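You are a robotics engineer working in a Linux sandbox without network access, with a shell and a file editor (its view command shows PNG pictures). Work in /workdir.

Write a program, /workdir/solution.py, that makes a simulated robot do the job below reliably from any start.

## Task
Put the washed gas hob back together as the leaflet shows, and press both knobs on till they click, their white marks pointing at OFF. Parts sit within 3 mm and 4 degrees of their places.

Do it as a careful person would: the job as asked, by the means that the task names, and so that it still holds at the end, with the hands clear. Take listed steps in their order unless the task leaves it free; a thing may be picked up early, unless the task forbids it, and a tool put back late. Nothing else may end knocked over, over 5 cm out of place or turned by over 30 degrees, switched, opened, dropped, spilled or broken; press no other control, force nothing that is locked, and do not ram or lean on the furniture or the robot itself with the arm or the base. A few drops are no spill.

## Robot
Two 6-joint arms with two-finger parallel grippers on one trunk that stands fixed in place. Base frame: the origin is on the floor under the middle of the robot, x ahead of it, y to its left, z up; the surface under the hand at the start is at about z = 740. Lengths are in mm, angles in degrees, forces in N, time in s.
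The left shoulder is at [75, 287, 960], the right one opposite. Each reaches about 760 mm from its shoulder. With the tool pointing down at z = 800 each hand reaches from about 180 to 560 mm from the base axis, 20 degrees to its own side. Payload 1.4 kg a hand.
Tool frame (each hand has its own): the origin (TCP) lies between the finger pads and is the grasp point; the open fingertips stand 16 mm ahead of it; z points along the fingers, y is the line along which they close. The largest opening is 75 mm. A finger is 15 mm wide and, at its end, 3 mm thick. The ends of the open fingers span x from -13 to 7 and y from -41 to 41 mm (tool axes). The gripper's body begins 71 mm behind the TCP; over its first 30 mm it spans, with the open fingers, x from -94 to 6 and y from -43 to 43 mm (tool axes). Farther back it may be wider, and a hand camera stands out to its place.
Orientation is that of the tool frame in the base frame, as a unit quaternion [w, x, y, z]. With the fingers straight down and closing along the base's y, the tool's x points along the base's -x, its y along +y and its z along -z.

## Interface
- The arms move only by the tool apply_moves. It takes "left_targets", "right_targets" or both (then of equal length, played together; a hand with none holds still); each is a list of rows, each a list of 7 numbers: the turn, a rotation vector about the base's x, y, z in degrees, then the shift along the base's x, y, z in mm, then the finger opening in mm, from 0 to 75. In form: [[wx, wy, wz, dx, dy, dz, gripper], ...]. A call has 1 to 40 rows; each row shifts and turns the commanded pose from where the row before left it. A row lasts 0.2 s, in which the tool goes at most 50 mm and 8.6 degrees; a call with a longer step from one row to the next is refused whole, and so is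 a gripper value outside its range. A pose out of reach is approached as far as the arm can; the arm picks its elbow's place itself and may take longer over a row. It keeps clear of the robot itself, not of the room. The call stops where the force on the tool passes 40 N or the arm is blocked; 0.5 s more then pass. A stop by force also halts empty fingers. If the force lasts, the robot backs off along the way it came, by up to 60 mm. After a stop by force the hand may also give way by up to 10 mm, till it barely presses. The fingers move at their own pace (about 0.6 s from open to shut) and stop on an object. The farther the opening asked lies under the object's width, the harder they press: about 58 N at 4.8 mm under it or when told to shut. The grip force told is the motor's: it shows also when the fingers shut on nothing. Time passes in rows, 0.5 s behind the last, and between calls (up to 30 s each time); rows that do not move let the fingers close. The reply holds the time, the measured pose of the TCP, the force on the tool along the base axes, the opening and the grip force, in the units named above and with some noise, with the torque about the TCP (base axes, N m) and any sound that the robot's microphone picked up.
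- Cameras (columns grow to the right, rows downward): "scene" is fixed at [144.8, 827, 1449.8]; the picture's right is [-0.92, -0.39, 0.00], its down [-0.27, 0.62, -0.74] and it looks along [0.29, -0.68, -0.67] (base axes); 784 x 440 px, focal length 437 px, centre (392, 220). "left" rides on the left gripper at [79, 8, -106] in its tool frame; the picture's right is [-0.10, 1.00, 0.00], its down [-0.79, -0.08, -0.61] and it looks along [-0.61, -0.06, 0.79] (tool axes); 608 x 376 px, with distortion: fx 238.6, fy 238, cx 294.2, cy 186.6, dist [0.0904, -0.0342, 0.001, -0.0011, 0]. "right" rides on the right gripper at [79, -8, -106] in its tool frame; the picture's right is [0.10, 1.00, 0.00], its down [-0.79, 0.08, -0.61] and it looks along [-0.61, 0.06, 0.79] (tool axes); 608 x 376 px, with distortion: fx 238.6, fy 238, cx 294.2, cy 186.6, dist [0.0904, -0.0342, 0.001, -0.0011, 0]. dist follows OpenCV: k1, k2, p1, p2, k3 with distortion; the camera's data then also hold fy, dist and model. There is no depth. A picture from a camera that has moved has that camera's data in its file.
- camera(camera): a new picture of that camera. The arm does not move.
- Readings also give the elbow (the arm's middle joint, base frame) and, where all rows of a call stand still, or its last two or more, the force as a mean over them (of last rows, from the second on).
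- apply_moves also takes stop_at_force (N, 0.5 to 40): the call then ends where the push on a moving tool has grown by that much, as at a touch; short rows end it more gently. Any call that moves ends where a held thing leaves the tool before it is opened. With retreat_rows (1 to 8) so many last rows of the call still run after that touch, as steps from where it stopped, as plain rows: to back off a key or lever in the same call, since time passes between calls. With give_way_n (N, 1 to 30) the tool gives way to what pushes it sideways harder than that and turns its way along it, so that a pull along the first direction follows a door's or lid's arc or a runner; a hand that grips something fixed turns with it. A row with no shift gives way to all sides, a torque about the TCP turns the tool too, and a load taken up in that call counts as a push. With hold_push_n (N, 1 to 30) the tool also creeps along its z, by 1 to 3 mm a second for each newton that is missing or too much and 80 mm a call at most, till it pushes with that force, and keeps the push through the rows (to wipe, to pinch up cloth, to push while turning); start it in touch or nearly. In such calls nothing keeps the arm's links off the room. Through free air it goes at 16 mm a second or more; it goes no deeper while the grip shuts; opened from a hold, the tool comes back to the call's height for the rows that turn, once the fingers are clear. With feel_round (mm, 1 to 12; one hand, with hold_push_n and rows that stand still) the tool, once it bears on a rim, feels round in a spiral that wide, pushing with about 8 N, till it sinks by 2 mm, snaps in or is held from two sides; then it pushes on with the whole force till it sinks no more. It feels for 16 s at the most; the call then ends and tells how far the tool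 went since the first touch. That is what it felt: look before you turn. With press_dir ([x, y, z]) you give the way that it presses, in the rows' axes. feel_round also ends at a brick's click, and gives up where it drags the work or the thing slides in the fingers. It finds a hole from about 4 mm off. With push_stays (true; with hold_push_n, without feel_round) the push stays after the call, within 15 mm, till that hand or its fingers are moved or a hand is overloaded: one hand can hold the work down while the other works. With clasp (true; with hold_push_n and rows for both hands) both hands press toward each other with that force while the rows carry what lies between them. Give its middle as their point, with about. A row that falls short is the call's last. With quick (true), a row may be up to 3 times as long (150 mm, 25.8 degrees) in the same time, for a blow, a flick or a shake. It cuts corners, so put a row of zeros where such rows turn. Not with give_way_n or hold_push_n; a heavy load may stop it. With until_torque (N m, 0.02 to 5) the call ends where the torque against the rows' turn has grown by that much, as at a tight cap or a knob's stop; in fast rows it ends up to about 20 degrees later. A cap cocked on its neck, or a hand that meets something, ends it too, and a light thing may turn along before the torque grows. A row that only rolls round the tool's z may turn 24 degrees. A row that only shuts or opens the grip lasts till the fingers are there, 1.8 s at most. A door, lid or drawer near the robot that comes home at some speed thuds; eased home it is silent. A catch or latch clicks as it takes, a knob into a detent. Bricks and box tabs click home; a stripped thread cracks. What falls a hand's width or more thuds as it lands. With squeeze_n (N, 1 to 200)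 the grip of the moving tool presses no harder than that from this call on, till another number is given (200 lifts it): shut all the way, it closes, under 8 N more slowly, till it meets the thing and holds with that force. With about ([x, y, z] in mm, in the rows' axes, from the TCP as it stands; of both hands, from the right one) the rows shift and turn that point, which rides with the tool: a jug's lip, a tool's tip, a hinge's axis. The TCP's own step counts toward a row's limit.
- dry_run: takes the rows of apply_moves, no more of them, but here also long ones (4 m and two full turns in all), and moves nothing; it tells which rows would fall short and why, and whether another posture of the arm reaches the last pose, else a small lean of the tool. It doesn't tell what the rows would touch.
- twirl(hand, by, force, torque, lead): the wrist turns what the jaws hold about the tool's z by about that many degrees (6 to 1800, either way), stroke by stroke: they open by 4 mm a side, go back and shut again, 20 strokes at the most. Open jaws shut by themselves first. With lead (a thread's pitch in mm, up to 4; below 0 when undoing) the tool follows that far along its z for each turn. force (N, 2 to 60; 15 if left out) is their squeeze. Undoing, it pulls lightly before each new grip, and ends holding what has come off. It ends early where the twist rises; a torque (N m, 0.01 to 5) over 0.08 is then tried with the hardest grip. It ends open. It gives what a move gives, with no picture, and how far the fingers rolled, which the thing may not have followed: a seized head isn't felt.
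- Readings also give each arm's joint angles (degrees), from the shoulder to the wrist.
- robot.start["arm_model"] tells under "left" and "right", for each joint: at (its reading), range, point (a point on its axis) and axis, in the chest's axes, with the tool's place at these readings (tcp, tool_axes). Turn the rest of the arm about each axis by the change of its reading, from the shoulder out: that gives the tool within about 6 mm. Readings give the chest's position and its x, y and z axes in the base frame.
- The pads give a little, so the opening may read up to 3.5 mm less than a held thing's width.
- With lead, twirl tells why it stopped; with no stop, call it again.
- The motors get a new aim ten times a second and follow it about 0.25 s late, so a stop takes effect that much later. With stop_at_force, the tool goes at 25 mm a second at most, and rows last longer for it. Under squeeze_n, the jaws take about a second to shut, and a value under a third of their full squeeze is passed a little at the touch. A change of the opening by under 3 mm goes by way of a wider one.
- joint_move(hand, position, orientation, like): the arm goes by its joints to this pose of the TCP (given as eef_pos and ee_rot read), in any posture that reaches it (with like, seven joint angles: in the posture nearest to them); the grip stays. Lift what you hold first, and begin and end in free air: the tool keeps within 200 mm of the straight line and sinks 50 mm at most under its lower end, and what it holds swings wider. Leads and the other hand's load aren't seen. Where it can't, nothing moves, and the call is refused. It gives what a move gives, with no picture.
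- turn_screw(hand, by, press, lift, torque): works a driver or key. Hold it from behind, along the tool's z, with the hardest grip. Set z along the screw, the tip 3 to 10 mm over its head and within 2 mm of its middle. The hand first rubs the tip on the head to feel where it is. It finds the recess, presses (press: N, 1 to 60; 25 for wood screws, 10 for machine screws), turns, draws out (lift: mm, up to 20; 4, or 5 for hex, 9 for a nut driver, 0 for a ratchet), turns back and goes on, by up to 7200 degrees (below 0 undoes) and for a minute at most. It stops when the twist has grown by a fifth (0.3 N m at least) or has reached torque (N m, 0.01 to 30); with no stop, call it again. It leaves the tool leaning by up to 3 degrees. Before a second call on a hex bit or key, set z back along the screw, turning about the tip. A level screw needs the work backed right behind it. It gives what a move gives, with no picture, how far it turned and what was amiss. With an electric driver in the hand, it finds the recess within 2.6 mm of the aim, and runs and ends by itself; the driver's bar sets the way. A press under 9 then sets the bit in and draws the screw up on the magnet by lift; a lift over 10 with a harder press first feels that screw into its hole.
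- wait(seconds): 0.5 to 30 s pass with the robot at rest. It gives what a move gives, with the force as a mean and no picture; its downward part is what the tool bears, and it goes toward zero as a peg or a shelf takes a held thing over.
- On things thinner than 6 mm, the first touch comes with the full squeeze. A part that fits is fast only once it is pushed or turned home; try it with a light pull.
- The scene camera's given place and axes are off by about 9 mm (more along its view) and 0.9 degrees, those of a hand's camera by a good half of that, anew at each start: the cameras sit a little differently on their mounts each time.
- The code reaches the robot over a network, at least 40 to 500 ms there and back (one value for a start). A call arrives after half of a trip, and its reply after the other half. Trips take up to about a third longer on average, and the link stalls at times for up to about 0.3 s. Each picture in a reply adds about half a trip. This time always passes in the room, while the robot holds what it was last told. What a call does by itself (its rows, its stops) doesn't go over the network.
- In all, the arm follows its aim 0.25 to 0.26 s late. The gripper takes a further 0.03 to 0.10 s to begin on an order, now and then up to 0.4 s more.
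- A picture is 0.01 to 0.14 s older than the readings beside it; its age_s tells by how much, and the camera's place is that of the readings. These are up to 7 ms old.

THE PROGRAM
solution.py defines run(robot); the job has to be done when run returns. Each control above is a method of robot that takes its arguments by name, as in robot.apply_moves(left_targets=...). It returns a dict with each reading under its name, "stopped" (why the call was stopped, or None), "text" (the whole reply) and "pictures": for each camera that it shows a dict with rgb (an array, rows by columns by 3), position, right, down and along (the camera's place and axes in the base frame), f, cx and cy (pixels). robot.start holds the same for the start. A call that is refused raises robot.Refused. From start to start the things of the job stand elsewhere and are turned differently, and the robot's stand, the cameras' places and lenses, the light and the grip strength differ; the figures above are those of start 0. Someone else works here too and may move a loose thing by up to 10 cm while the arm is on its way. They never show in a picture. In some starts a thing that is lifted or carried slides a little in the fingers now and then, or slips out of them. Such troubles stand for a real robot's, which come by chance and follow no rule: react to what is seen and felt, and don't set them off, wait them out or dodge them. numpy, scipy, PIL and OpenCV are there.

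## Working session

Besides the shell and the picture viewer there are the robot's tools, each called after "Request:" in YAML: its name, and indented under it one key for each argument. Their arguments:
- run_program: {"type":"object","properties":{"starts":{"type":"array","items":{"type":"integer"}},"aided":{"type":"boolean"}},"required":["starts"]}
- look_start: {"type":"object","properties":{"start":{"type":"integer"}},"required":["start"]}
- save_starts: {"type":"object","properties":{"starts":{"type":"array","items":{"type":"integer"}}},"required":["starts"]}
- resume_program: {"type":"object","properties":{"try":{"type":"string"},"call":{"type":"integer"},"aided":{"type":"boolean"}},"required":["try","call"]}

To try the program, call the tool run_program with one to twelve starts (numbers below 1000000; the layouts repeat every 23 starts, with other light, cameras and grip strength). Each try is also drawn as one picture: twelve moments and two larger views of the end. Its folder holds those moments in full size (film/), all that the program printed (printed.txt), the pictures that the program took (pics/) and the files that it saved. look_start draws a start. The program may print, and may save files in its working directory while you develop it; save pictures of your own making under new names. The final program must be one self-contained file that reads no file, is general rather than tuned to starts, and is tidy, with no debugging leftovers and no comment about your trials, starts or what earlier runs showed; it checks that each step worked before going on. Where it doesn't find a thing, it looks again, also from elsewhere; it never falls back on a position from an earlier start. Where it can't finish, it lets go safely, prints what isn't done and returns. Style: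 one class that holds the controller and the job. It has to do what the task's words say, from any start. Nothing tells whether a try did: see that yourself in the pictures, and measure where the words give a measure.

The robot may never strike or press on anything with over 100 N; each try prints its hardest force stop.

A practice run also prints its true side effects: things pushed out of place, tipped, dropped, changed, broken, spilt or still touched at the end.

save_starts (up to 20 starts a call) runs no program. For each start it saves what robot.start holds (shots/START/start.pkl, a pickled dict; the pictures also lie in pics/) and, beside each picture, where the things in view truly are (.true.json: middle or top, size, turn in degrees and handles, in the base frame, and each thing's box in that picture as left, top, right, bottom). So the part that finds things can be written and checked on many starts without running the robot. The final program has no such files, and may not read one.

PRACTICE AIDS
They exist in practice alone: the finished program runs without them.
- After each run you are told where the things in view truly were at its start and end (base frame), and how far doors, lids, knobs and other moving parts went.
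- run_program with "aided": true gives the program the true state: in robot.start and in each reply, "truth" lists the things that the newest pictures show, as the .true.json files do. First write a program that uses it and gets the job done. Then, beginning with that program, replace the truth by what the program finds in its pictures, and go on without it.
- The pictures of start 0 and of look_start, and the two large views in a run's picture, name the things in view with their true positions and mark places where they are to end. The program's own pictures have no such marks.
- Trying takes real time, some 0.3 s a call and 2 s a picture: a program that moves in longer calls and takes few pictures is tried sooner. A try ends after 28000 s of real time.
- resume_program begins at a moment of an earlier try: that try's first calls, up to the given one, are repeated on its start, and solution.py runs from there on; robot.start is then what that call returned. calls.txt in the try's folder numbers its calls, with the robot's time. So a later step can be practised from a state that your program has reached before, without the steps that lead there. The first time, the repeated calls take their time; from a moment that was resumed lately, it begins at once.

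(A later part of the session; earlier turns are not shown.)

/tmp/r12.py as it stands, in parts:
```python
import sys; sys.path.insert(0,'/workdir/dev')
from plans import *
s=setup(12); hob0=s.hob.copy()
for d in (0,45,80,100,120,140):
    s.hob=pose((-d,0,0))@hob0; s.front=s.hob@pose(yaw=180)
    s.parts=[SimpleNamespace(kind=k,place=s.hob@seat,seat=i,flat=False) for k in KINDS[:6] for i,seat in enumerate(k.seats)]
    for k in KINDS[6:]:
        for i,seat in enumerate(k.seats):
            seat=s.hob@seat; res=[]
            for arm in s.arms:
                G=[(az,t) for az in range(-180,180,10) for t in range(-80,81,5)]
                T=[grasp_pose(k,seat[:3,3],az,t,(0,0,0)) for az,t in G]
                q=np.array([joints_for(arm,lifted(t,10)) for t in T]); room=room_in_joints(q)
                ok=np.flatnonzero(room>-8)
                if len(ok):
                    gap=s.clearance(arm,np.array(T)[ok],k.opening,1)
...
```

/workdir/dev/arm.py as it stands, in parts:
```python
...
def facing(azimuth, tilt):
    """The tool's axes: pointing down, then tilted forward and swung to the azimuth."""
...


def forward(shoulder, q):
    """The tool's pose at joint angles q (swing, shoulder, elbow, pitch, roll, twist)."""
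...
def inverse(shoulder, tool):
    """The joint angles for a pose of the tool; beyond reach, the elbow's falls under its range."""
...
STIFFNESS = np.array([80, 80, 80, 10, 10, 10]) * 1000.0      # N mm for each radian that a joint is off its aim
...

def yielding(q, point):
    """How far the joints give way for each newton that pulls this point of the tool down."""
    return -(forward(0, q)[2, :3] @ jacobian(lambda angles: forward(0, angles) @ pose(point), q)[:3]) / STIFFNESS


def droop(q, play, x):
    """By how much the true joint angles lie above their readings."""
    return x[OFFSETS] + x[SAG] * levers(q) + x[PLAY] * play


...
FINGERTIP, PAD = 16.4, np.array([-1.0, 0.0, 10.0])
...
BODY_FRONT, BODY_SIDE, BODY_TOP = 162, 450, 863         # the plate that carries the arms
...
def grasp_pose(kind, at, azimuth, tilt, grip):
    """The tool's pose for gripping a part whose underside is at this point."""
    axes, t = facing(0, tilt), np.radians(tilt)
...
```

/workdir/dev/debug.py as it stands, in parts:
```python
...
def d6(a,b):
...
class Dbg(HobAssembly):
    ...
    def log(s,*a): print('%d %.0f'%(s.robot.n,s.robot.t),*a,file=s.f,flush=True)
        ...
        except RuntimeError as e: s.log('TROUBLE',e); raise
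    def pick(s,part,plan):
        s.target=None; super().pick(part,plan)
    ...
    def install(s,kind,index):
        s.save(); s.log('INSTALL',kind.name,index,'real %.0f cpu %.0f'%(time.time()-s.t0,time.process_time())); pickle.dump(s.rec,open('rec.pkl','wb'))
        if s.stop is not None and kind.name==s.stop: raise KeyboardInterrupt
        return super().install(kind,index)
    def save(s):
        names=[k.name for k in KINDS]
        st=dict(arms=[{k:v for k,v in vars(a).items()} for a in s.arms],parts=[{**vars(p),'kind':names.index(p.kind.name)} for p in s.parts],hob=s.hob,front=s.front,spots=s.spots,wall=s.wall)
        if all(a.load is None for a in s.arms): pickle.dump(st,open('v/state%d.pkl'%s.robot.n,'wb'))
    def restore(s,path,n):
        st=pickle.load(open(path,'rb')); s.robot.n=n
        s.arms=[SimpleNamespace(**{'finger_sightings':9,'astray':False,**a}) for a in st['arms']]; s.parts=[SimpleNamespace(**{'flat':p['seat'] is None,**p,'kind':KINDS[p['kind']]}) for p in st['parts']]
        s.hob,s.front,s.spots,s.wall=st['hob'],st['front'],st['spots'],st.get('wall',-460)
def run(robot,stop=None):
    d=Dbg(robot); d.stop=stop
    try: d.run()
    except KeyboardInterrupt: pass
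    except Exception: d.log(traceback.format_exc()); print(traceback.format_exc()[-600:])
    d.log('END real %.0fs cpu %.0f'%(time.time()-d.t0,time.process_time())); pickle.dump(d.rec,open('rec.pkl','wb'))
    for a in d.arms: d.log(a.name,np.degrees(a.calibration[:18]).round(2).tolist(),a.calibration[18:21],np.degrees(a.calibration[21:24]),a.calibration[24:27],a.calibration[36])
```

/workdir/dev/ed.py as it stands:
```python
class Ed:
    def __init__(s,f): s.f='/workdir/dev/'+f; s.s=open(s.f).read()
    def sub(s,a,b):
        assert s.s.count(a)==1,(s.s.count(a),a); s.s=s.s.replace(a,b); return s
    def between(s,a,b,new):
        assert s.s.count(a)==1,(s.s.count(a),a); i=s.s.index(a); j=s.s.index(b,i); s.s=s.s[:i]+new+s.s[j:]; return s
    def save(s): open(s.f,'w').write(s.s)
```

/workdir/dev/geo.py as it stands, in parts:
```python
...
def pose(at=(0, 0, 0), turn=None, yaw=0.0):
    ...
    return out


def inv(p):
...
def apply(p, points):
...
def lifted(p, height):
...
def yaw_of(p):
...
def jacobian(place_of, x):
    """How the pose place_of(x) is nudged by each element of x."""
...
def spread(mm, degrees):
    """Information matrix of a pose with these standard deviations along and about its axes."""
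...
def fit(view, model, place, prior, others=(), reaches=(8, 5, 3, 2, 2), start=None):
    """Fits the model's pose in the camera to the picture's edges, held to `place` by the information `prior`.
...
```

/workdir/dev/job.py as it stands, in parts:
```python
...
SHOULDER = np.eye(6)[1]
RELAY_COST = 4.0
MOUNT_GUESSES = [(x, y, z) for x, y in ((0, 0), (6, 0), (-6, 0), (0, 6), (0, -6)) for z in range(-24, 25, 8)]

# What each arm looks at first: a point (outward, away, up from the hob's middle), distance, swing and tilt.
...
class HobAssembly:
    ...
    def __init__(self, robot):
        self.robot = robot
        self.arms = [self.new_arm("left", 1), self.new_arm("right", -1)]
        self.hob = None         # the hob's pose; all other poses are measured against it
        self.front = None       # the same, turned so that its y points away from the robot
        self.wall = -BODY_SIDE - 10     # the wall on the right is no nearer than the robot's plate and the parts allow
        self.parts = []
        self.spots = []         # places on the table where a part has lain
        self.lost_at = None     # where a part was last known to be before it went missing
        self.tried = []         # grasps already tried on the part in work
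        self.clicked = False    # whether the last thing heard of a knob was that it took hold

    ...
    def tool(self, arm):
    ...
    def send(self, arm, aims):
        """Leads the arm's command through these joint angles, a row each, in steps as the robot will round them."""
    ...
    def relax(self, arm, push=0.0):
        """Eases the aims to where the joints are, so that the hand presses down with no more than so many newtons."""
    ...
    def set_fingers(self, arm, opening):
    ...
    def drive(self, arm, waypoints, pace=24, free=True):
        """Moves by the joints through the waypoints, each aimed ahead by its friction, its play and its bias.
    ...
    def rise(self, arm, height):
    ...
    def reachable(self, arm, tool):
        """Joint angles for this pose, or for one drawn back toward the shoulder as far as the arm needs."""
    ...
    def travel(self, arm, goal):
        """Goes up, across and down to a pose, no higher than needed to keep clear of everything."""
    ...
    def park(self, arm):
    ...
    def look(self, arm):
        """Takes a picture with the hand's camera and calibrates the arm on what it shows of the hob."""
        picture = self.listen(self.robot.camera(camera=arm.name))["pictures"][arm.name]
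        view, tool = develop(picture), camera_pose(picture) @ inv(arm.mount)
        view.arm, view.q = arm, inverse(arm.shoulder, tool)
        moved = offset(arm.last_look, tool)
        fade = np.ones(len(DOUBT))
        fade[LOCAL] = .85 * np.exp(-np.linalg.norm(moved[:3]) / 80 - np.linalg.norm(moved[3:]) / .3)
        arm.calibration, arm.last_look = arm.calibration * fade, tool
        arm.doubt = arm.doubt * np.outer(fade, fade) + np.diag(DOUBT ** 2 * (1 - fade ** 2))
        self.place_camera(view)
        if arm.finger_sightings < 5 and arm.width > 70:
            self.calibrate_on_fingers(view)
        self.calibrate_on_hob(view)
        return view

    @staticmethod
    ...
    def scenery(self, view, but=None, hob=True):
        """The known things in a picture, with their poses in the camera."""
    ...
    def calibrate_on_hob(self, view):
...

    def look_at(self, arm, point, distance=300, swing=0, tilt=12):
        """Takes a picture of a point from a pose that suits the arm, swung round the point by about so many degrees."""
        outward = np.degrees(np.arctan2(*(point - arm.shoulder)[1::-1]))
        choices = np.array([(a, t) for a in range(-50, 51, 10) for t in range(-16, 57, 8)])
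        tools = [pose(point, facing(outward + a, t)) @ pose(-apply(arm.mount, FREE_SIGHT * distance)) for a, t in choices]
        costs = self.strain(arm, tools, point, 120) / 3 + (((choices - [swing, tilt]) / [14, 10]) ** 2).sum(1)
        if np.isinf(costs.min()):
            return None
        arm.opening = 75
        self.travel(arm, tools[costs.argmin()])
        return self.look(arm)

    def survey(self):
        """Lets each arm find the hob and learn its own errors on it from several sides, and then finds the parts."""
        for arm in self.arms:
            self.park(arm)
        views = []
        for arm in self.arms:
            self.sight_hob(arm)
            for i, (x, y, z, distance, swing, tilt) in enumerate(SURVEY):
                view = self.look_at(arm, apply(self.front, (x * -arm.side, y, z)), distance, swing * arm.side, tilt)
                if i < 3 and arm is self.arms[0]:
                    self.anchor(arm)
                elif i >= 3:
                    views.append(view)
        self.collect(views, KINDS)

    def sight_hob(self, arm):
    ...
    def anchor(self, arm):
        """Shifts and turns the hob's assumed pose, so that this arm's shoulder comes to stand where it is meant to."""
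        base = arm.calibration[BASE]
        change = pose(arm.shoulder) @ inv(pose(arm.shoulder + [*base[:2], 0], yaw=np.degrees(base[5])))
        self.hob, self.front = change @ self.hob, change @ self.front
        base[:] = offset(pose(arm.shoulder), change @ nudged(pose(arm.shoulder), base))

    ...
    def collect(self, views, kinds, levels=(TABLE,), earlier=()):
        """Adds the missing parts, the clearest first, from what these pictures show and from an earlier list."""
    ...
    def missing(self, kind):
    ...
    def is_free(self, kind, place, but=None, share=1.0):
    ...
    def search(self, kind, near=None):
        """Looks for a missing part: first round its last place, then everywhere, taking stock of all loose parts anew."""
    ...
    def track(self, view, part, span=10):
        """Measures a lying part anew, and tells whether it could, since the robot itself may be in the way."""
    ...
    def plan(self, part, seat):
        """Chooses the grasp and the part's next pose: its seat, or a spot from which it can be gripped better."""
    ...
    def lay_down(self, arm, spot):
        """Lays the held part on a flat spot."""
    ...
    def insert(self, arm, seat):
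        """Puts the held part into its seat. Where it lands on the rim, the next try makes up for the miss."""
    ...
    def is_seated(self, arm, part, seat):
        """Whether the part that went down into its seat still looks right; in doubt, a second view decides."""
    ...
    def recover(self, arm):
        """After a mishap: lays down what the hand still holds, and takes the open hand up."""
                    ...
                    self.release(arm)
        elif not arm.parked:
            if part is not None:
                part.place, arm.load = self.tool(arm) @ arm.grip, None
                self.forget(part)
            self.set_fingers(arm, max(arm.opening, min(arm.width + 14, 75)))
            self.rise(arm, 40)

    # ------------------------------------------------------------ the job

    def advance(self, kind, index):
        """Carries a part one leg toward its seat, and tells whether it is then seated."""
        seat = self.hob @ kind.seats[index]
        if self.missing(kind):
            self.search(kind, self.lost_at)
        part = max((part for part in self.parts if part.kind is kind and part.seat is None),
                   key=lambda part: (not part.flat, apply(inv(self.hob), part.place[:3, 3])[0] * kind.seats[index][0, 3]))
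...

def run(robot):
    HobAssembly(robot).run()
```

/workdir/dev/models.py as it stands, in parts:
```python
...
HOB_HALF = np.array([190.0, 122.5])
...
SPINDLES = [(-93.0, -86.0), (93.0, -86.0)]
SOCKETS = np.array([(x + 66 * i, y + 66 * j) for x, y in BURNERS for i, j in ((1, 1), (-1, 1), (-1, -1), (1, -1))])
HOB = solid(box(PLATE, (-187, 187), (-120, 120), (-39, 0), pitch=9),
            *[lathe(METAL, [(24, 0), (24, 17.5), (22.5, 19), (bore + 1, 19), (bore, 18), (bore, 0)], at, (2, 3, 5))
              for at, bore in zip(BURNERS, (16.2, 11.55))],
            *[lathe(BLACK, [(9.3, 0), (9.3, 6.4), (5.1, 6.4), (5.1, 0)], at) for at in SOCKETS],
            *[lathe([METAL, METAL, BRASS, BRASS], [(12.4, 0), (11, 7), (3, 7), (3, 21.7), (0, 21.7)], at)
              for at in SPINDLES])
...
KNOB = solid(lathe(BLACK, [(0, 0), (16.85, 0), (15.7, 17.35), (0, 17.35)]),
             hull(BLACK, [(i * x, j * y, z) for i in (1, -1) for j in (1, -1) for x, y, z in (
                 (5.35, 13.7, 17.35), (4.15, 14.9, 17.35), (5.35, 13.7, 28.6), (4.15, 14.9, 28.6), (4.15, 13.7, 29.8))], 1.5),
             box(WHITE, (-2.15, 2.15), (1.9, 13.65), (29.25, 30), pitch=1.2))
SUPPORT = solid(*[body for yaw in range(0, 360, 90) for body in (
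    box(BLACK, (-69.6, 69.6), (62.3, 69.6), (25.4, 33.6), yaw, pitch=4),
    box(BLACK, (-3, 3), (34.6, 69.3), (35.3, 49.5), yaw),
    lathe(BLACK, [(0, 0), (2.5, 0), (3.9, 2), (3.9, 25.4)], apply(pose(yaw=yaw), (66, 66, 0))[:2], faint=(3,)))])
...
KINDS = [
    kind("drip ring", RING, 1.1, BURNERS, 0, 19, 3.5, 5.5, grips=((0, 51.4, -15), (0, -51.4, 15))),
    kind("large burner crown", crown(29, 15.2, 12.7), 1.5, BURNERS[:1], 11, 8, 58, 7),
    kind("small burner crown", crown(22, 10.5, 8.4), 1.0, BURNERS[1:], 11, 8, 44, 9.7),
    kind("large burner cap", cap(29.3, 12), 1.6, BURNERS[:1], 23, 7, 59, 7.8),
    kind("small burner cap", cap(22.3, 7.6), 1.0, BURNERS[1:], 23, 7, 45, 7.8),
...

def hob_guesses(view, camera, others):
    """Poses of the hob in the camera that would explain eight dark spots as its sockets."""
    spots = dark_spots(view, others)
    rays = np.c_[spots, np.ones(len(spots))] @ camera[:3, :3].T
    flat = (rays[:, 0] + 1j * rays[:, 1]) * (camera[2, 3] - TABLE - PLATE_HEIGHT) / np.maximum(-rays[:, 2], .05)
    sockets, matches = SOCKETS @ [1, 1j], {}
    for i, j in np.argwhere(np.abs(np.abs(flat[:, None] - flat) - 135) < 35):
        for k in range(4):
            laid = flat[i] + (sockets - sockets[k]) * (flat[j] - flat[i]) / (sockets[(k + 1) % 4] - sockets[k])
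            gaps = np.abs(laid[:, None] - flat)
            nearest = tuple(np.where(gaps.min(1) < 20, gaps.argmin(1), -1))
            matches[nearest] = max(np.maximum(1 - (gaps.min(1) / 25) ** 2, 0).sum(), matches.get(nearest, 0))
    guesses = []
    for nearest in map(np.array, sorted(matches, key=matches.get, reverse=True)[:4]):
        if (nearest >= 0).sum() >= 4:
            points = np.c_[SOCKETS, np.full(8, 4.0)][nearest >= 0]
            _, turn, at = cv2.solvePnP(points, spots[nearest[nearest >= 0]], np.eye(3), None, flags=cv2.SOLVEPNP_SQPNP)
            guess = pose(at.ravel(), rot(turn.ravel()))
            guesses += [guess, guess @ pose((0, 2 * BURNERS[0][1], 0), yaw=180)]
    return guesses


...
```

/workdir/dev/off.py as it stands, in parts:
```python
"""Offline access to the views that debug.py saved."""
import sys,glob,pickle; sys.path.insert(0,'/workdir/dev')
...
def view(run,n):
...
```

Request:
look_start:
  start: 12

```text
t: 0.0
left_eef_pos: [285.2, 426.7, 978.3]
left_ee_rot: [-0.003, -0.002, 1.0, 0.006]
left_ft_force: [-0.3, -0.1, 0.2]
left_ft_torque: [0.01, -0.01, 0.0]
left_gripper_width: 75.1
left_grip_force: 0.0
left_joint angles: [-24.8, 5.4, 0.0, 99.3, 75.2, 90.8, -24.6]
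left_elbow: [101.0, 319.0, 1223.1]
right_eef_pos: [295.1, -155.7, 980.6]
right_ee_rot: [0.001, -0.001, 1.0, 0.004]
right_ft_force: [0.2, -0.3, 0.3]
right_ft_torque: [0.05, 0.0, -0.01]
right_gripper_width: 75.1
right_grip_force: 0.1
right_joint angles: [27.2, 8.9, 0.0, 94.9, 75.9, 89.7, 27.0]
right_elbow: [114.1, -272.2, 1221.2]
chest position: [-0.0, 0.0, 959.8]
chest axes: [[1.0, 0.0, 0.0], [0.0, 1.0, 0.0], [0.0, 0.0, 1.0]]
pictures: runs/034_start12/pics/000_scene.png, runs/034_start12/pics/000_right.png, runs/034_start12/pics/000_left.png
```

View /workdir/runs/034_start12/pics/000_scene.png

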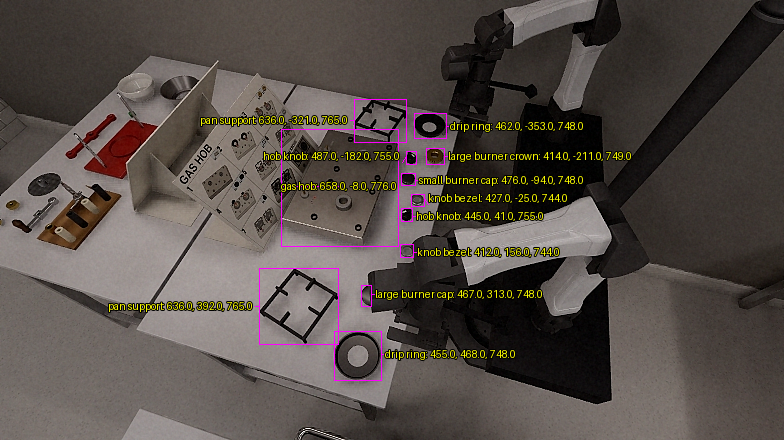

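```bash
cd /workdir; python3 /tmp/r12.py
```

```text
0 knob bezel 0 ('right', (50, 70), 4, -5, [8, 82, 35, 0, 39, 17])
0 knob bezel 1 ('left', (-50, 70), 1, -5, [-10, 83, 32, 1, -37, -16])
0 hob knob 0 ('right', (50, 75), 13, -5, [8, 78, 44, -12, 41, 13])
0 hob knob 1 ('left', (-50, 75), 11, -5, [-9, 79, 42, -11, -39, -13])
45 knob bezel 0 ('right', (50, 70), 35, -5, [9, 66, 66, -17, 38, 17])
45 knob bezel 1 ('left', (-50, 70), 34, -5, [-10, 67, 65, -17, -37, -16])
45 hob knob 0 ('right', (60, 70), 23, -1, [7, 70, 54, -3, 49, 24])
45 hob knob 1 ('left', (-60, 70), 22, -1, [-9, 71, 53, -3, -47, -23])
80 knob bezel 0 ('right', (60, 55), 23, -1, [10, 65, 54, 18, 39, 34])
80 knob bezel 1 ('left', (-10, 45), 25, 1, [-21, 62, 56, 17, 8, 8])
80 hob knob 0 ('right', (10, 40), 14, 6, [19, 65, 45, 30, -6, -7])
80 hob knob 1 ('left', (-10, 45), 24, 4, [-21, 61, 55, 19, 8, 8])
100 knob bezel 0 ('right', (10, 35), 14, 3, [20, 65, 45, 35, -6, -8])
100 knob bezel 1 ('left', (-10, 40), 24, 2, [-22, 61, 55, 24, 7, 9])
100 hob knob 0 ('right', (40, 40), 22, 7, [16, 61, 53, 29, 15, 19])
100 hob knob 1 ('left', (-40, 40), 19, 7, [-17, 62, 50, 30, -14, -18])
120 knob bezel 0 ('right', (20, 30), 13, 8, [19, 65, 44, 41, 0, 1])
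120 knob bezel 1 ('left', (-40, 35), 20, 4, [-19, 62, 51, 34, -12, -18])
120 hob knob 0 ('right', (0, 35), 22, 9, [22, 60, 53, 34, -12, -18])
120 hob knob 1 ('left', (-30, 35), 22, 9, [-20, 60, 53, 33, -6, -8])
140 knob bezel 0 ('right', (0, 30), 22, 11, [22, 60, 53, 38, -11, -19])
140 knob bezel 1 ('left', (-30, 30), 22, 8, [-21, 61, 53, 37, -5, -8])
140 hob knob 0 ('right', (-20, 35), 21, 12, [25, 60, 52, 42, -24, -39])
140 hob knob 1 ('left', (-80, 55), 24, 8, [-11, 62, 55, 36, -50, -57])
```

```bash
cd /workdir/dev; cp job.py job_before12.py; PYTHONPATH=. python3 - <<'E'
from ed import Ed
e=Ed('arm.py')
e.between('def yielding','def droop','''def yielding(q, point, heading=(0, 0, -1)):
    """How far the joints give way for each newton that pulls at this point of the tool."""
    return heading @ forward(0, q)[:3, :3] @ jacobian(lambda angles: forward(0, angles) @ pose(point), q)[:3] / STIFFNESS


''')
e.save()
e=Ed('job.py')
e.sub('''RELAY_COST = 4.0
''','''RELAY_COST = 4.0
KNOB_REACH = 595        # from a shoulder, for a hand that has to come down behind the pan supports
''')
e.sub('''        self.wall = -BODY_SIDE''','''        self.home = None        # where the hob stood at first
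        self.hob_moved = False  # whether the hob's pose is only guessed, since a hand has moved it
        self.wall = -BODY_SIDE''')
e.sub('''        self.calibrate_on_hob(view)
        return view
''','''        if self.hob_moved:
            self.track_hob(view)
        else:
            self.calibrate_on_hob(view)
        return view
''')
e.sub('''    def look_at(self''','''    def track_hob(self, view):
        place, others = inv(view.camera) @ self.hob, self.scenery(view, hob=False)
        found = max((fit(view, HOB, place, spread((15, 15, 1), (.3, .3, 8)), others, (12, 8, 5, 3, 2, 2), place @ pose(shift, yaw=turn))
                     for turn in range(-12, 13, 4) for shift in ((0, 0, 0), (0, 12, 0), (0, -12, 0), (12, 0, 0), (-12, 0, 0))),
                    key=lambda f: f.share)
        if found.share > .7 and found.count > 150:
            seen, self.hob_moved = view.camera @ found.place, False
            self.move_hob(pose((*seen[:2, 3], self.hob[2, 3]), yaw=yaw_of(seen)) @ inv(self.hob))

    def move_hob(self, change):
        self.hob, self.front = change @ self.hob, change @ self.front
        for part in self.parts:
            if part.seat is not None:
                part.place = change @ part.place

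    def look_at(self''')
e.sub('''        self.hob, self.front = change @ self.hob, change @ self.front
        base[:]''','''        self.move_hob(change)
        base[:]''')
e.sub('''        self.collect(views, KINDS)
''','''        self.home = self.hob
        self.collect(views, KINDS)
''')
e.between('''    # ------------------------------------------------------------ the job''','''def run(robot)''','''    # ------------------------------------------------------------ a hob whose spindles are out of reach

    def shove(self, arm, way):
        """Slides the hob so far away from the robot with the hand that touches it, leaning on harder until it yields."""
        start, heading, force, gone = self.tool(arm), self.front[:3, 1] * np.sign(way), 2, 0
        self.hob_moved = True
        while gone < abs(way) - 4 and force < 32:
            q = self.reachable(arm, pose(heading * (gone + 8)) @ start)
            self.send(arm, np.linspace(inverse(0, arm.command), q + arm.bias + force * yielding(q, PAD, heading), 5))
            step = (self.tool(arm) - start)[:3, 3] @ heading - gone
            gone, force = gone + step, force + 2 * (step < 4)
            self.move_hob(pose(heading * step))
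        self.relax(arm)
        self.set_fingers(arm, 40)
        self.drive(arm, [self.reachable(arm, pose(self.front[:3, :3] @ [0, -25, 40]) @ self.tool(arm))], pace=8)
        self.sight_moved_hob(arm)

    def sight_moved_hob(self, arm):
        for swing in (0, 30, -30):
            if self.hob_moved:
                self.look_at(arm, self.hob[:3, 3], 300, swing, 20)
        if self.hob_moved:
            raise RuntimeError("the hob is not where it was moved to")

    def in_hob_way(self, place, way):
        x, y = apply(inv(self.front), place[:3, 3])[:2]
        return abs(x) < HOB_HALF[0] + 60 and -y < HOB_HALF[1] + way + 80

    def draw_near(self):
        """Tells whether the spindles are in reach. If not, lays a part aside or, once all is clear, pulls the hob by a socket."""
        arm = self.arms[int(self.hob[1, 3] < 0)]
        self.sight_moved_hob(arm)
        way = max(min(np.hypot(*(apply(self.hob, (*at, 0)) - a.shoulder)[:2]) for a in self.arms) for at in SPINDLES) - KNOB_REACH
        if way < 15:
            return True
        self.spots = [(radius, place) for radius, place in self.spots if not self.in_hob_way(place, way)]
        for kind, index in STEPS[-4:]:
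            part = self.part_for(kind, index)
            if self.in_hob_way(part.place, way):
                spots = [pose(place[:3, 3] + shift * (radius > 50) * self.front[:3, 1], yaw=yaw_of(part.place))
                         for radius, place in self.spots for shift in (-35, 35)]
                spots = [spot for spot in spots if self.is_free(kind, spot, share=1.5)]
                if not spots:
                    raise RuntimeError(f"there is no room to lay the {kind.name} aside")
                spot = min(spots, key=lambda spot: np.linalg.norm((spot - self.hob @ kind.seats[index])[:3, 3]))
                self.relay(part, self.plan(part, spot))
                return False
        socket = min(apply(self.hob, np.c_[SOCKETS, np.zeros(8)]), key=lambda at: np.hypot(at[0], at[1] - self.hob[1, 3] - 9 * arm.side))
        grasp = grasp_pose(SimpleNamespace(tip=0), socket, yaw_of(self.front) + 90, 35, (2, 0, 0))
        arm.opening = 36
        self.travel(arm, lifted(grasp, 30))
        for height in (12, 0):
            self.look(arm)
            self.drive(arm, [self.reachable(arm, lifted(grasp, height))], pace=8)
        self.set_fingers(arm, 0)
        if not 12 < arm.width < 21:
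            raise RuntimeError(f"the fingers closed to {arm.width} mm on the hob's socket")
        self.shove(arm, -way - 15)
        return False

    def push_back(self):
        """Tells whether the hob is where it stood at first. If not, pushes it back with the fingertips."""
        arm = self.arms[int(self.hob[1, 3] < 0)]
        self.sight_moved_hob(arm)
        way = apply(inv(self.front), self.home[:3, 3])[1]
        if way < 20:
            return True
        arm.opening = 70
        self.travel(arm, self.front @ pose((0, -HOB_HALF[1] - 20, -12), facing(90, 50)) @ pose((0, 0, -FINGERTIP)))
        self.look(arm)
        self.drive(arm, [self.reachable(arm, pose(self.front[:3, 1] * 20) @ self.tool(arm))], pace=8, free=False)
        self.shove(arm, way - 6)
        return False

    # ------------------------------------------------------------ the job

    def part_for(self, kind, index):
        """The loose part that is meant for this seat."""
        if self.missing(kind):
            self.search(kind, self.lost_at)
        return max((part for part in self.parts if part.kind is kind and part.seat is None),
                   key=lambda part: (not part.flat, apply(inv(self.hob), part.place[:3, 3])[0] * kind.seats[index][0, 3]))

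    def relay(self, part, plan):
        self.pick(part, plan)
        self.lay_down(plan.arm, plan.target)
        self.tried = []
        self.track(self.look(plan.arm), part)

    def advance(self, kind, index):
        """Carries a part one leg toward its seat, and tells whether it is then seated."""
        part = self.part_for(kind, index)
        plan, self.clicked = self.plan(part, self.hob @ kind.seats[index]), False
        if plan.final:
            self.pick(part, plan)
            self.insert(plan.arm, plan.target)
            if self.is_seated(plan.arm, part, plan.target) and (kind.model is not KNOB or self.clicked):
                part.seat = index
        else:
            self.relay(part, plan)
        return part.seat is not None

    def persist(self, step, *arguments):
        """Repeats a step until it tells that it is done, clearing up after each mishap."""
        self.tried, troubled = [], False
        for _ in range(12):
            try:
                for arm in self.arms * troubled:
                    self.recover(arm)
                troubled = False
                if step(*arguments):
                    return True
            except (RuntimeError, self.robot.Refused) as trouble:
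                print(f"Trying again: {trouble}")
                troubled = True
        return False

    def install(self, kind, index):
        if kind.model is SUPPORT and index == 0:
            self.persist(self.draw_near)
        return self.persist(self.advance, kind, index)

    def run(self):
        steps = list(STEPS)
        try:
            self.survey()
            while steps and self.install(*steps[0]):
                steps.pop(0)
            for arm in self.arms:
                self.recover(arm)
            if not self.persist(self.push_back):
                print("The hob could not be pushed back to its place.")
            for arm in self.arms:
                self.park(arm)
        except (RuntimeError, self.robot.Refused) as trouble:
            print(f"Giving up: {trouble}")
        print("Not in place: " + ", ".join(kind.name for kind, _ in steps) if steps else "The hob is put together.")


''')
e.save()
e=Ed('models.py')
e.sub(''']


def hob_guesses''',''']
STEPS = [(kind, index) for kind in KINDS for index in range(len(kind.seats))]


def hob_guesses''')
e.save()
e=Ed('debug.py')
e.sub('''    def pick(s,part,plan):''','''    def draw_near(s):
        s.save(); s.log('DRAW_NEAR')
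        try: return super().draw_near()
        except RuntimeError as e: s.log('TROUBLE',e); raise
    def push_back(s):
        s.save(); s.log('PUSH_BACK')
        try: return super().push_back()
        except RuntimeError as e: s.log('TROUBLE',e); raise
    def move_hob(s,c):
        super().move_hob(c); l=s.robot.last
        if s.home is not None: s.log('  hob',s.hob[:2,3],'%.1f'%yaw_of(s.hob),*[(np.array(l[a.name+'_ft_force']),a.width,np.degrees(inverse(0,a.command)-a.q),s.tool(a)[:3,3]) for a in s.arms if not a.parked])
    def pick(s,part,plan):''')
e.sub("spots=s.spots,wall=s.wall)","spots=s.spots,wall=s.wall,home=s.home)")
e.sub("st.get('wall',-460)","st.get('wall',-460); s.home=st.get('home',s.hob)")
e.sub('''def run(robot,stop=None):
    d=Dbg(robot); d.stop=stop
''','''def run(robot,stop=None,resume=None):
    d=Dbg(robot,resume); d.stop=stop
    if resume:
        d.survey=lambda:None; del STEPS[:sum(p.seat is not None for p in d.parts)]
''')
e.save()
E
cat > /workdir/solution.py <<'F'
import sys; sys.path.insert(0,'/workdir/dev'); import debug
def run(robot): debug.run(robot,stop='pan support',resume=('029_start12',188))
F
sed -i "s/if s.stop is not None and kind.name==s.stop: raise KeyboardInterrupt/if s.stop in ((kind.name,index),kind.name): raise KeyboardInterrupt/" debug.py; sed -i "s/stop='pan support'/stop=None/" ../solution.py; python3 -c "import debug"
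```

```text
(no output)
```

Request:
resume_program:
  try: "029_start12"
  call: 188
  aided: true

```text
start 12: the program ran to its end; ended at 1219 s after 404 calls; force stops 0; side effects: none; picture: runs/035_start12/film.png
truly, at the start (base frame, mm): gas hob middle [658.0, -8.0, 776.0], turned 90.0 degrees; drip ring middle [455.0, 468.0, 748.0], turned 40.0 degrees; large burner crown middle [414.0, -211.0, 749.0], turned -79.0 degrees; large burner cap middle [467.0, 313.0, 748.0], turned -78.0 degrees; pan support middle [636.0, 392.0, 765.0], turned 165.0 degrees; knob bezel middle [412.0, 156.0, 744.0], turned -27.0 degrees; drip ring middle [462.0, -353.0, 748.0], turned 87.0 degrees; small burner crown middle [386.0, 293.0, 749.0], turned 177.0 degrees; small burner cap middle [476.0, -94.0, 748.0], turned -112.0 degrees; pan support middle [636.0, -321.0, 765.0], turned 80.0 degrees; knob bezel middle [427.0, -25.0, 744.0], turned -100.0 degrees; hob knob middle [445.0, 41.0, 755.0], turned -47.0 degrees; hob knob middle [487.0, -182.0, 755.0], turned 55.0 degrees
truly, at the end (base frame, mm): gas hob middle [654.0, -8.0, 776.0], turned 90.0 degrees; drip ring middle [621.0, 84.0, 798.0], turned -35.0 degrees; large burner crown middle [621.0, -101.0, 811.0], turned -67.0 degrees; large burner cap middle [621.0, -101.0, 822.0], turned -127.0 degrees; pan support middle [620.0, 85.0, 815.0], turned -180.0 degrees; knob bezel middle [465.0, 314.0, 744.0], turned -8.0 degrees; drip ring middle [621.0, -101.0, 798.0], turned 117.0 degrees; small burner crown middle [621.0, 84.0, 811.0], turned 117.0 degrees; small burner cap middle [621.0, 85.0, 822.0], turned -92.0 degrees; pan support middle [621.0, -101.0, 815.0], turned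 90.0 degrees; knob bezel middle [428.0, -353.0, 744.0], turned -160.0 degrees; hob knob middle [385.0, 292.0, 755.0], turned -48.0 degrees; hob knob middle [498.0, -354.0, 755.0], turned 57.0 degrees
Trying again: the right arm was stopped: stopped in row 5 (right hand): the arm was blocked; the commanded pose is now the measured one
Trying again: the right arm was stopped: stopped in row 5 (right hand): the arm was blocked; the commanded pose is now the measured one
Trying again: the right arm was stopped: stopped in row 5 (right hand): the arm was blocked; the commanded pose is now the measured one
Trying again: the right arm was stopped: stopped in row 5 (right hand): the arm was blocked; the commanded pose is now the measured one
Trying again: the right arm was stopped: stopped in row 5 (right hand): the arm was blocked; the commanded pose is now the measured one
Trying again: the right arm was stopped: stopped in row 5 (right hand): the arm was blocked; the commanded pose is now the measured one
Trying again: the right arm was stopped: stopped in row 5 (right hand): the arm was blocked; the commanded pose is now the measured one
Trying again: the right arm was stopped: stopped in row 5 (right hand): the arm was blocked; the commanded pose is now the measured one
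Trying again: the pan support does not go down into its place
Trying again: no grasp brings the knob bezel to its place
Trying again: no grasp brings the knob bezel to its place
Trying again: no grasp brings the knob bezel to its place
Trying again: no grasp brings the knob bezel to its place
Trying again: no grasp brings the knob bezel to its place
Trying again: no grasp brings the knob bezel to its place
Trying again: no grasp brings the knob bezel to its place
Trying again: no grasp brings the knob bezel to its place
Trying again: no grasp brings the knob bezel to its place
Trying again: no grasp brings the knob bezel to its place
Trying again: no grasp brings the knob bezel to its place
Trying again: no grasp brings the knob bezel to its place
Not in place: knob bezel, knob bezel, hob knob, hob knob
```

```bash
cd /workdir; grep -nE "DRAW|PLAN|TROUBLE" runs/035_start12/log.txt | cut -c1-130 | head -24; awk '/DRAW_NEAR/{c++} c==5' runs/035_start12/log.txt | cut -c1-230
```

```text
2:188 0 DRAW_NEAR
3:188 0 PLAN knob bezel right grip (0, 0, 0) tilt 11 az 50 -> -10 cost 0.2 final [ 434.1 -348.6  739.9] 0.3s
36:210 453 DRAW_NEAR
37:210 453 PLAN knob bezel left grip (0, 0, 0) tilt 11 az -20 -> 0 cost 0.1 final [467.6 318.2 739.9] 0.3s
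64:229 488 DRAW_NEAR
65:229 488 PLAN hob knob right grip (0, 0, 0) tilt 20 az 7 -> 7 cost 0.2 final [ 504.1 -347.7  739.9] 0.3s
90:247 523 DRAW_NEAR
91:247 523 PLAN hob knob left grip (0, 0, 0) tilt 11 az -18 -> -18 cost 0.2 final [387.5 296.3 740. ] 0.3s
116:265 562 DRAW_NEAR
132:280 594 TROUBLE the right arm was stopped: stopped in row 5 (right hand): the arm was blocked; the commanded pose is now the m
137:283 598 DRAW_NEAR
157:301 634 TROUBLE the right arm was stopped: stopped in row 5 (right hand): the arm was blocked; the commanded pose is now the m
162:304 638 DRAW_NEAR
180:320 671 TROUBLE the right arm was stopped: stopped in row 5 (right hand): the arm was blocked; the commanded pose is now the m
185:323 675 DRAW_NEAR
204:340 710 TROUBLE the right arm was stopped: stopped in row 5 (right hand): the arm was blocked; the commanded pose is now the m
209:343 714 DRAW_NEAR
227:359 747 TROUBLE the right arm was stopped: stopped in row 5 (right hand): the arm was blocked; the commanded pose is now the m
232:362 751 DRAW_NEAR
252:380 787 TROUBLE the right arm was stopped: stopped in row 5 (right hand): the arm was blocked; the commanded pose is now the m
257:383 791 DRAW_NEAR
275:399 824 TROUBLE the right arm was stopped: stopped in row 5 (right hand): the arm was blocked; the commanded pose is now the m
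280:402 829 DRAW_NEAR
300:420 864 TROUBLE the right arm was stopped: stopped in row 5 (right hand): the arm was blocked; the commanded pose is now the m
265 562 DRAW_NEAR
266 568   cross left [ 220.   379.4 1020. ] err [ 1.4 -0.9 -0.2]
267 575   cross right [557.5 -29.7 837.9] err [0.8 0.1 2. ]
268 575 look 27 right hob 0.81 338 innov [-0.1 0.5 -0.2 | -0.0 -0.0 0.0]
269 577   drive [ -1.   -0.3 -20.2] err [-0.3 -0.3  1.9] bias [ 0.  -0.1  0.2 -0.3 -0.1  0.1]
270 577 look 28 right hob 0.78 278 innov [0.1 0.1 -0.1 | -0.0 0.0 -0.0]
271 579   drive [  0.7  -0.1 -13.9] err [-0.2 -0.1  1.7] bias [ 0.   0.1  0.1 -0.3 -0.1  0.1]
272 580   fingers 0 18.7 moved [-0.1 -0.1 -0.1]
273 582   hob [662.2  -1.2] 90.8 (array([8. , 3. , 1.1]), 18.7, array([ 0.5, -0.2,  0.9,  3.4,  1. , -0.3]), array([555.8, -29.2, 809.9]))
274 584   hob [661.2  -1.3] 90.8 (array([4.3, 1. , 1.4]), 18.7, array([ 1. , -0. ,  1.2,  6.1,  1.7, -0.4]), array([554.8, -29.2, 808.9]))
275 585   hob [659.6  -1.3] 90.8 (array([ 6.8, -0.2,  1.7]), 18.7, array([ 1.4,  0.2,  1.5,  8.3,  2.6, -0.6]), array([553.2, -29.5, 808.3]))
276 587   hob [658.8  -1.3] 90.8 (array([ 9.5,  0.1, -0.6]), 18.7, array([ 1.8,  0.2,  2.2, 10.6,  3.4, -0.6]), array([552.4, -29.2, 808.3]))
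277 589   hob [658.   -1.3] 90.8 (array([12.4,  0.6,  0.2]), 18.7, array([ 2.1,  0.4,  2.4, 13.2,  4.4, -0.7]), array([551.6, -29.2, 808.1]))
278 590   hob [657.5  -1.3] 90.8 (array([16.8,  0.4,  0.7]), 18.7, array([ 2.5,  0.5,  3. , 15.4,  5.3, -0.8]), array([551.1, -29.2, 808.1]))
279 592   hob [656.9  -1.3] 90.8 (array([19.5,  3.3, -0.1]), 18.7, array([ 2.8,  1. ,  2.8, 18.5,  6.2, -0.9]), array([550.5, -29.1, 807.9]))
280 594   REPLY ['stopped in row 5 (right hand): the arm was blocked; the commanded pose is now the measured one']
280 594 TROUBLE the right arm was stopped: stopped in row 5 (right hand): the arm was blocked; the commanded pose is now the measured one
280 594 RECOVER left None 47.3
280 594 RECOVER right None 18.7
281 595   fingers 32.7 32.8 moved [-0.3  0.4  0.6]
283 598   drive [-0.5  0.8 39.9] err [-0.2 -0.6 -5.3] bias [ 0.  -0.2  0.2 -0.3 -0.1  0.1]
```

```bash
cd /workdir; sed -n '188,190p;264,267p' runs/035_start12/calls.txt; ls runs/035_start12/v/state*
cat > solution.py <<'F'
import sys; sys.path.insert(0,'/workdir/dev'); import debug
from debug import *
def run(robot):
    d=Dbg(robot,('035_start12',265))
    for arm,lift in ((d.arms[1],0),(d.arms[0],.7)):
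      try:
        socket=apply(d.front,(-159*arm.side,-102,0))
        grasp=grasp_pose(SimpleNamespace(tip=-1),socket,yaw_of(d.front)+90,55,(2,0,0))
        arm.opening=36; d.travel(arm,lifted(grasp,30))
        for h in (12,0):
            d.look(arm); d.drive(arm,[d.reachable(arm,lifted(grasp,h))],pace=8)
        d.set_fingers(arm,0)
        start,heading,force,gone=d.tool(arm),-d.front[:3,1],4,0
        d.hob_moved=True
        while gone<35 and force<32:
            q=d.reachable(arm,pose(heading*(gone+8))@start)
            d.send(arm,np.linspace(inverse(0,arm.command),q+arm.bias+force*yielding(q,PAD,heading+[0,0,lift]),5))
            step=(d.tool(arm)-start)[:3,3]@heading-gone
            print(force,'%.1f'%step,(d.tool(arm)-start)[:3,3],np.array(d.robot.last[arm.name+'_ft_force']),arm.width,np.degrees(inverse(0,arm.command)-arm.q))
            gone,force=gone+step,force+2*(step<4)
        d.relax(arm)
      except RuntimeError as e: print(e)
      d.set_fingers(arm,40); d.rise(arm,50); d.sight_moved_hob(arm); print(d.hob[:2,3],yaw_of(d.hob))
F
```

```text
188 408.5 s camera
189 416.2 s apply_moves
190 423.2 s apply_moves
264 562.3 s apply_moves
265 562.3 s camera
266 567.7 s apply_moves
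267 575.1 s apply_moves
runs/035_start12/v/state188.pkl
runs/035_start12/v/state210.pkl
runs/035_start12/v/state229.pkl
runs/035_start12/v/state247.pkl
runs/035_start12/v/state265.pkl
runs/035_start12/v/state283.pkl
runs/035_start12/v/state304.pkl
runs/035_start12/v/state323.pkl
runs/035_start12/v/state343.pkl
runs/035_start12/v/state362.pkl
runs/035_start12/v/state383.pkl
runs/035_start12/v/state402.pkl
runs/035_start12/v/state518.pkl
runs/035_start12/v/state559.pkl
runs/035_start12/v/state589.pkl
```

Request:
resume_program:
  try: "035_start12"
  call: 265
  aided: true

```text
start 12: the program ran to its end; ended at 656 s after 45 calls; force stops 0; side effects: none; picture: runs/036_start12/film.png
truly, at the start (base frame, mm): gas hob middle [658.0, -8.0, 776.0], turned 90.0 degrees; drip ring middle [455.0, 468.0, 748.0], turned 40.0 degrees; large burner crown middle [414.0, -211.0, 749.0], turned -79.0 degrees; large burner cap middle [467.0, 313.0, 748.0], turned -78.0 degrees; pan support middle [636.0, 392.0, 765.0], turned 165.0 degrees; knob bezel middle [412.0, 156.0, 744.0], turned -27.0 degrees; drip ring middle [462.0, -353.0, 748.0], turned 87.0 degrees; small burner crown middle [386.0, 293.0, 749.0], turned 177.0 degrees; small burner cap middle [476.0, -94.0, 748.0], turned -112.0 degrees; pan support middle [636.0, -321.0, 765.0], turned 80.0 degrees; knob bezel middle [427.0, -25.0, 744.0], turned -100.0 degrees; hob knob middle [445.0, 41.0, 755.0], turned -47.0 degrees; hob knob middle [487.0, -182.0, 755.0], turned 55.0 degrees
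truly, at the end (base frame, mm): gas hob middle [620.0, -7.0, 776.0], turned 91.0 degrees; drip ring middle [586.0, 84.0, 798.0], turned -35.0 degrees; large burner crown middle [587.0, -100.0, 811.0], turned -65.0 degrees; large burner cap middle [588.0, -100.0, 822.0], turned -125.0 degrees; pan support middle [636.0, 392.0, 765.0], turned 165.0 degrees; knob bezel middle [465.0, 314.0, 744.0], turned -8.0 degrees; drip ring middle [589.0, -101.0, 798.0], turned 119.0 degrees; small burner crown middle [585.0, 85.0, 811.0], turned 117.0 degrees; small burner cap middle [585.0, 84.0, 822.0], turned -92.0 degrees; pan support middle [636.0, -321.0, 765.0], turned 80.0 degrees; knob bezel middle [428.0, -353.0, 744.0], turned -160.0 degrees; hob knob middle [385.0, 292.0, 755.0], turned -48.0 degrees; hob knob middle [498.0, -354.0, 755.0], turned 57.0 degrees; leaflet middle [894.0, 65.0, 873.0], turned -90.0 degrees
4 1.9 [-1.9  0.1 -0.5] [11.8  1.6  0.5] 18.7 [ 0.5 -0.3  2.   4.6  0.4 -0.2]
6 0.3 [-2.2  0.2 -0.9] [14.2  1.5  0.8] 18.7 [ 0.9 -0.4  2.6  7.2  0.5 -0.3]
8 1.2 [-3.4  0.5 -1.6] [14.7  1.8 -0.6] 18.7 [ 1.  -0.2  2.9  9.6  0.9 -0.3]
10 2.6 [-6.   0.9 -2.5] [14.7 -0.2  0.4] 18.7 [ 1.   0.1  3.2 11.4  1.3 -0.1]
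12 4.5 [-10.5   1.3  -2.6] [16.   1.9  0.5] 18.7 [ 1.2  0.6  3.7 12.8  1.5  0.3]
12 4.1 [-14.6   2.   -3. ] [16.7  0.9  1. ] 18.7 [ 1.2  0.5  3.9 12.5  1.3  0.4]
12 5.3 [-19.9   2.3  -3.9] [16.3  2.7 -0.3] 18.7 [ 1.1  0.4  3.6 12.9  1.4  0.5]
12 5.1 [-25.    3.4  -3. ] [17.   2.5 -0.4] 18.7 [ 1.1  0.5  3.8 12.6  1.   0.5]
12 5.2 [-30.2   3.8  -4.4] [15.8  1.7  0.9] 18.7 [ 1.1  0.3  3.8 12.7  1.   0.4]
12 4.1 [-34.3   4.6  -4.3] [14.5  0.7  0. ] 18.7 [ 1.1  0.1  4.1 12.6  1.   0.4]
12 5.4 [-39.7   5.8  -4.4] [16.4  2.8 -0.1] 18.7 [ 0.9  0.3  4.  12.3  0.9  0.5]
[644.6  -3.9] 85.48798280663998
4 0.6 [-0.7 -0.1  1. ] [10.9 -3.6 -7.4] 18.7 [-0.3 -1.5  1.6  1.9 -0.   0.4]
6 0.4 [-1.1 -0.6  1. ] [12.3 -2.  -9.1] 18.7 [-0.6 -1.8  1.6  3.1 -0.3  0.3]
8 0.8 [-1.9 -0.8  0.7] [12.6 -2.1 -6.9] 18.7 [-0.8 -2.1  1.6  3.9 -0.3  0.3]
10 2.4 [-4.4 -1.6  1. ] [11.6 -2.3 -7.9] 18.7 [-0.8 -2.1  1.6  4.2 -0.6 -0. ]
12 2.5 [-6.9 -2.3  0.9] [ 9.5 -1.2 -7.8] 18.7 [-0.8 -2.3  1.9  4.8 -0.7 -0.1]
14 5.7 [-12.8  -3.4   1. ] [11.8 -1.4 -7.5] 18.7 [-0.8 -2.1  1.7  4.7 -0.8 -0.3]
14 6.5 [-19.3  -4.1   1.4] [13.3 -2.4 -2.4] 18.7 [-0.7 -1.9  1.7  4.6 -0.5 -0.4]
14 6.0 [-25.4  -4.9   1. ] [13.1 -2.1 -1.3] 18.7 [-0.6 -2.   1.9  4.5 -0.4 -0.3]
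14 5.7 [-31.1  -5.3   1.2] [12.5 -2.2 -1.8] 18.5 [-0.6 -2.   2.   4.5  0.1 -0.3]
14 6.0 [-37.2  -6.3   1.5] [12.3 -2.2 -0.2] 18.5 [-0.6 -1.9  2.1  4.2  0.3 -0.3]
[625.   -0.9] 91.23805629317583
```

```bash
cd /workdir/dev; PYTHONPATH=. python3 - <<'E'
from ed import Ed
e=Ed('job.py')
e.between('''    def shove(self''','''    # ------------------------------------------------------------ the job''','''    def draw_near(self):
        """Tells whether the spindles are in reach. If not, lays a part aside or, once all is clear, pulls the hob nearer."""
        spindles = [apply(self.home @ inv(self.front) @ self.hob, (*at, 0)) for at in SPINDLES]
        way = max(min(np.hypot(*(at - arm.shoulder)[:2]) for arm in self.arms) for at in spindles) - KNOB_REACH
        if way < 15:
            return True
        goal = self.home @ pose((0, -way - 15, 0))

        def in_the_way(place):
            x, y = apply(inv(goal), place[:3, 3])[:2]
            return abs(x) < HOB_HALF[0] + 60 and -y < HOB_HALF[1] + 120

        self.spots = [(radius, place) for radius, place in self.spots if not in_the_way(place)]
        for kind, index in STEPS[-4:]:
            part = self.part_for(kind, index)
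            if in_the_way(part.place):
                self.lay_aside(part, self.hob @ kind.seats[index])
                return False
        return self.walk_hob(goal, -1)

    def lay_aside(self, part, seat):
        """Takes a part to the free spot that is nearest to its seat; a wide spot has room for two."""
        spots = [pose(place[:3, 3] + shift * (radius > 50) * self.front[:3, 1], yaw=yaw_of(part.place))
                 for radius, place in self.spots for shift in (-35, 35)]
        spots = [spot for spot in spots if self.is_free(part.kind, spot, share=1.5)]
        if not spots:
            raise RuntimeError(f"there is no room to lay the {part.kind.name} aside")
        self.relay(part, self.plan(part, min(spots, key=lambda spot: np.linalg.norm((spot - seat)[:3, 3]))))

    def walk_hob(self, goal, sense):
        """Tells whether the hob has come to this pose. If not, pulls (sense -1) or pushes (1) the end that lags behind."""
        def lag(arm):
            return sense * (apply(inv(self.front) @ goal, (-HOB_END * arm.side, 0, 0)))[1]

        for arm in self.arms:
            if self.hob_moved:
                self.look_at(arm, self.hob[:3, 3], 300, 0, 20)
        if self.hob_moved:
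            raise RuntimeError("the hob is not where it was moved to")
        arm = max(self.arms, key=lag)
        if lag(arm) < 18:
            return True
        if sense < 0:
            socket = min(apply(self.hob, np.c_[SOCKETS, np.zeros(8)]), key=lambda at: np.linalg.norm(at - arm.shoulder))
            touch = grasp_pose(SimpleNamespace(tip=-1), socket, yaw_of(self.front) + 90, 55, (2, 0, 0))
        else:
            touch = self.front @ pose((-HOB_END * arm.side, -HOB_HALF[1], -19), facing(90, 55)) @ pose((0, 0, -FINGERTIP))
        off = np.array([0, 0, 15]) if sense < 0 else -12 * self.front[:3, 1]
        arm.opening = 36
        self.travel(arm, pose(2 * off) @ touch)
        for share in (1, 0):
            self.look(arm)
            self.drive(arm, [self.reachable(arm, pose(share * off) @ touch)], pace=8)
        if sense < 0:
            self.set_fingers(arm, 0)
            if not 12 < arm.width < 21:
                raise RuntimeError(f"the fingers closed to {arm.width} mm on the hob's socket")
        self.shove(arm, sense, min(lag(arm), 75))
        self.set_fingers(arm, 36)
        self.drive(arm, [self.reachable(arm, pose(2.5 * off) @ self.tool(arm))], pace=8)
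        self.look_at(arm, self.hob[:3, 3], 300, 0, 20)
        return False

    def shove(self, arm, sense, way):
        """Slides one end of the hob with the hand that touches it, leaning on harder until it yields."""
        start, heading, force, gone = self.tool(arm), sense * self.front[:3, 1], 4, 0
        pivot, effort = self.front @ pose((HOB_HALF[0] * arm.side, 0, 0)), heading + [0, 0, .5 * (sense < 0)]
        self.hob_moved = True
        while gone < way - 3 and force < 21:
            drift = (self.tool(arm) - start)[:3, 3] * [1, 1, 0]
            q = self.reachable(arm, pose(drift + 8 * heading) @ start)
            self.send(arm, np.linspace(inverse(0, arm.command), q + arm.bias + force * yielding(q, PAD, effort), 5))
            step = (self.tool(arm) - start)[:3, 3] @ heading - gone
            gone, force = gone + step, force + 2 * (step < 4)
            self.move_hob(pivot @ pose(yaw=-np.degrees(arm.side * sense * step / (HOB_HALF[0] + HOB_END))) @ inv(pivot))
        self.relax(arm)

''')
e.sub("self.home = self.hob\n","self.home = self.front\n")
e.sub("# where the hob stood at first","# and that pose as it was at first")
e.sub('''        self.home = None        # and that pose as it was at first
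        self.hob_moved''','''        self.home = None        # that pose as it was at first
        self.hob_moved''')
e.sub("self.persist(self.push_back)","self.persist(self.walk_hob, self.home, 1)")
e.sub('''RELAY_COST = 4.0
''','''RELAY_COST = 4.0
HOB_END = 159           # how far from its middle a hand takes hold of the hob
''')
e.sub("for _ in range(12):","for _ in range(14):")
e.save()
e=Ed('debug.py')
e.sub('''    def push_back(s):
        s.save(); s.log('PUSH_BACK')
        try: return super().push_back()''','''    def walk_hob(s,*a):
        s.save(); s.log('WALK',a[1],d6(s.front,a[0]))
        try: return super().walk_hob(*a)''')
e.sub("s.home=st.get('home',s.hob)","s.home=st.get('home',s.front); s.home=s.home@pose(yaw=0 if s.home[0,1]>0 else 180)")
e.save()
E
cat > /workdir/solution.py <<'F'
import sys; sys.path.insert(0,'/workdir/dev'); import debug
def run(robot): debug.run(robot,stop=None,resume=('035_start12',265))
F
python3 -c "import debug"
```

```text
(no output)
```

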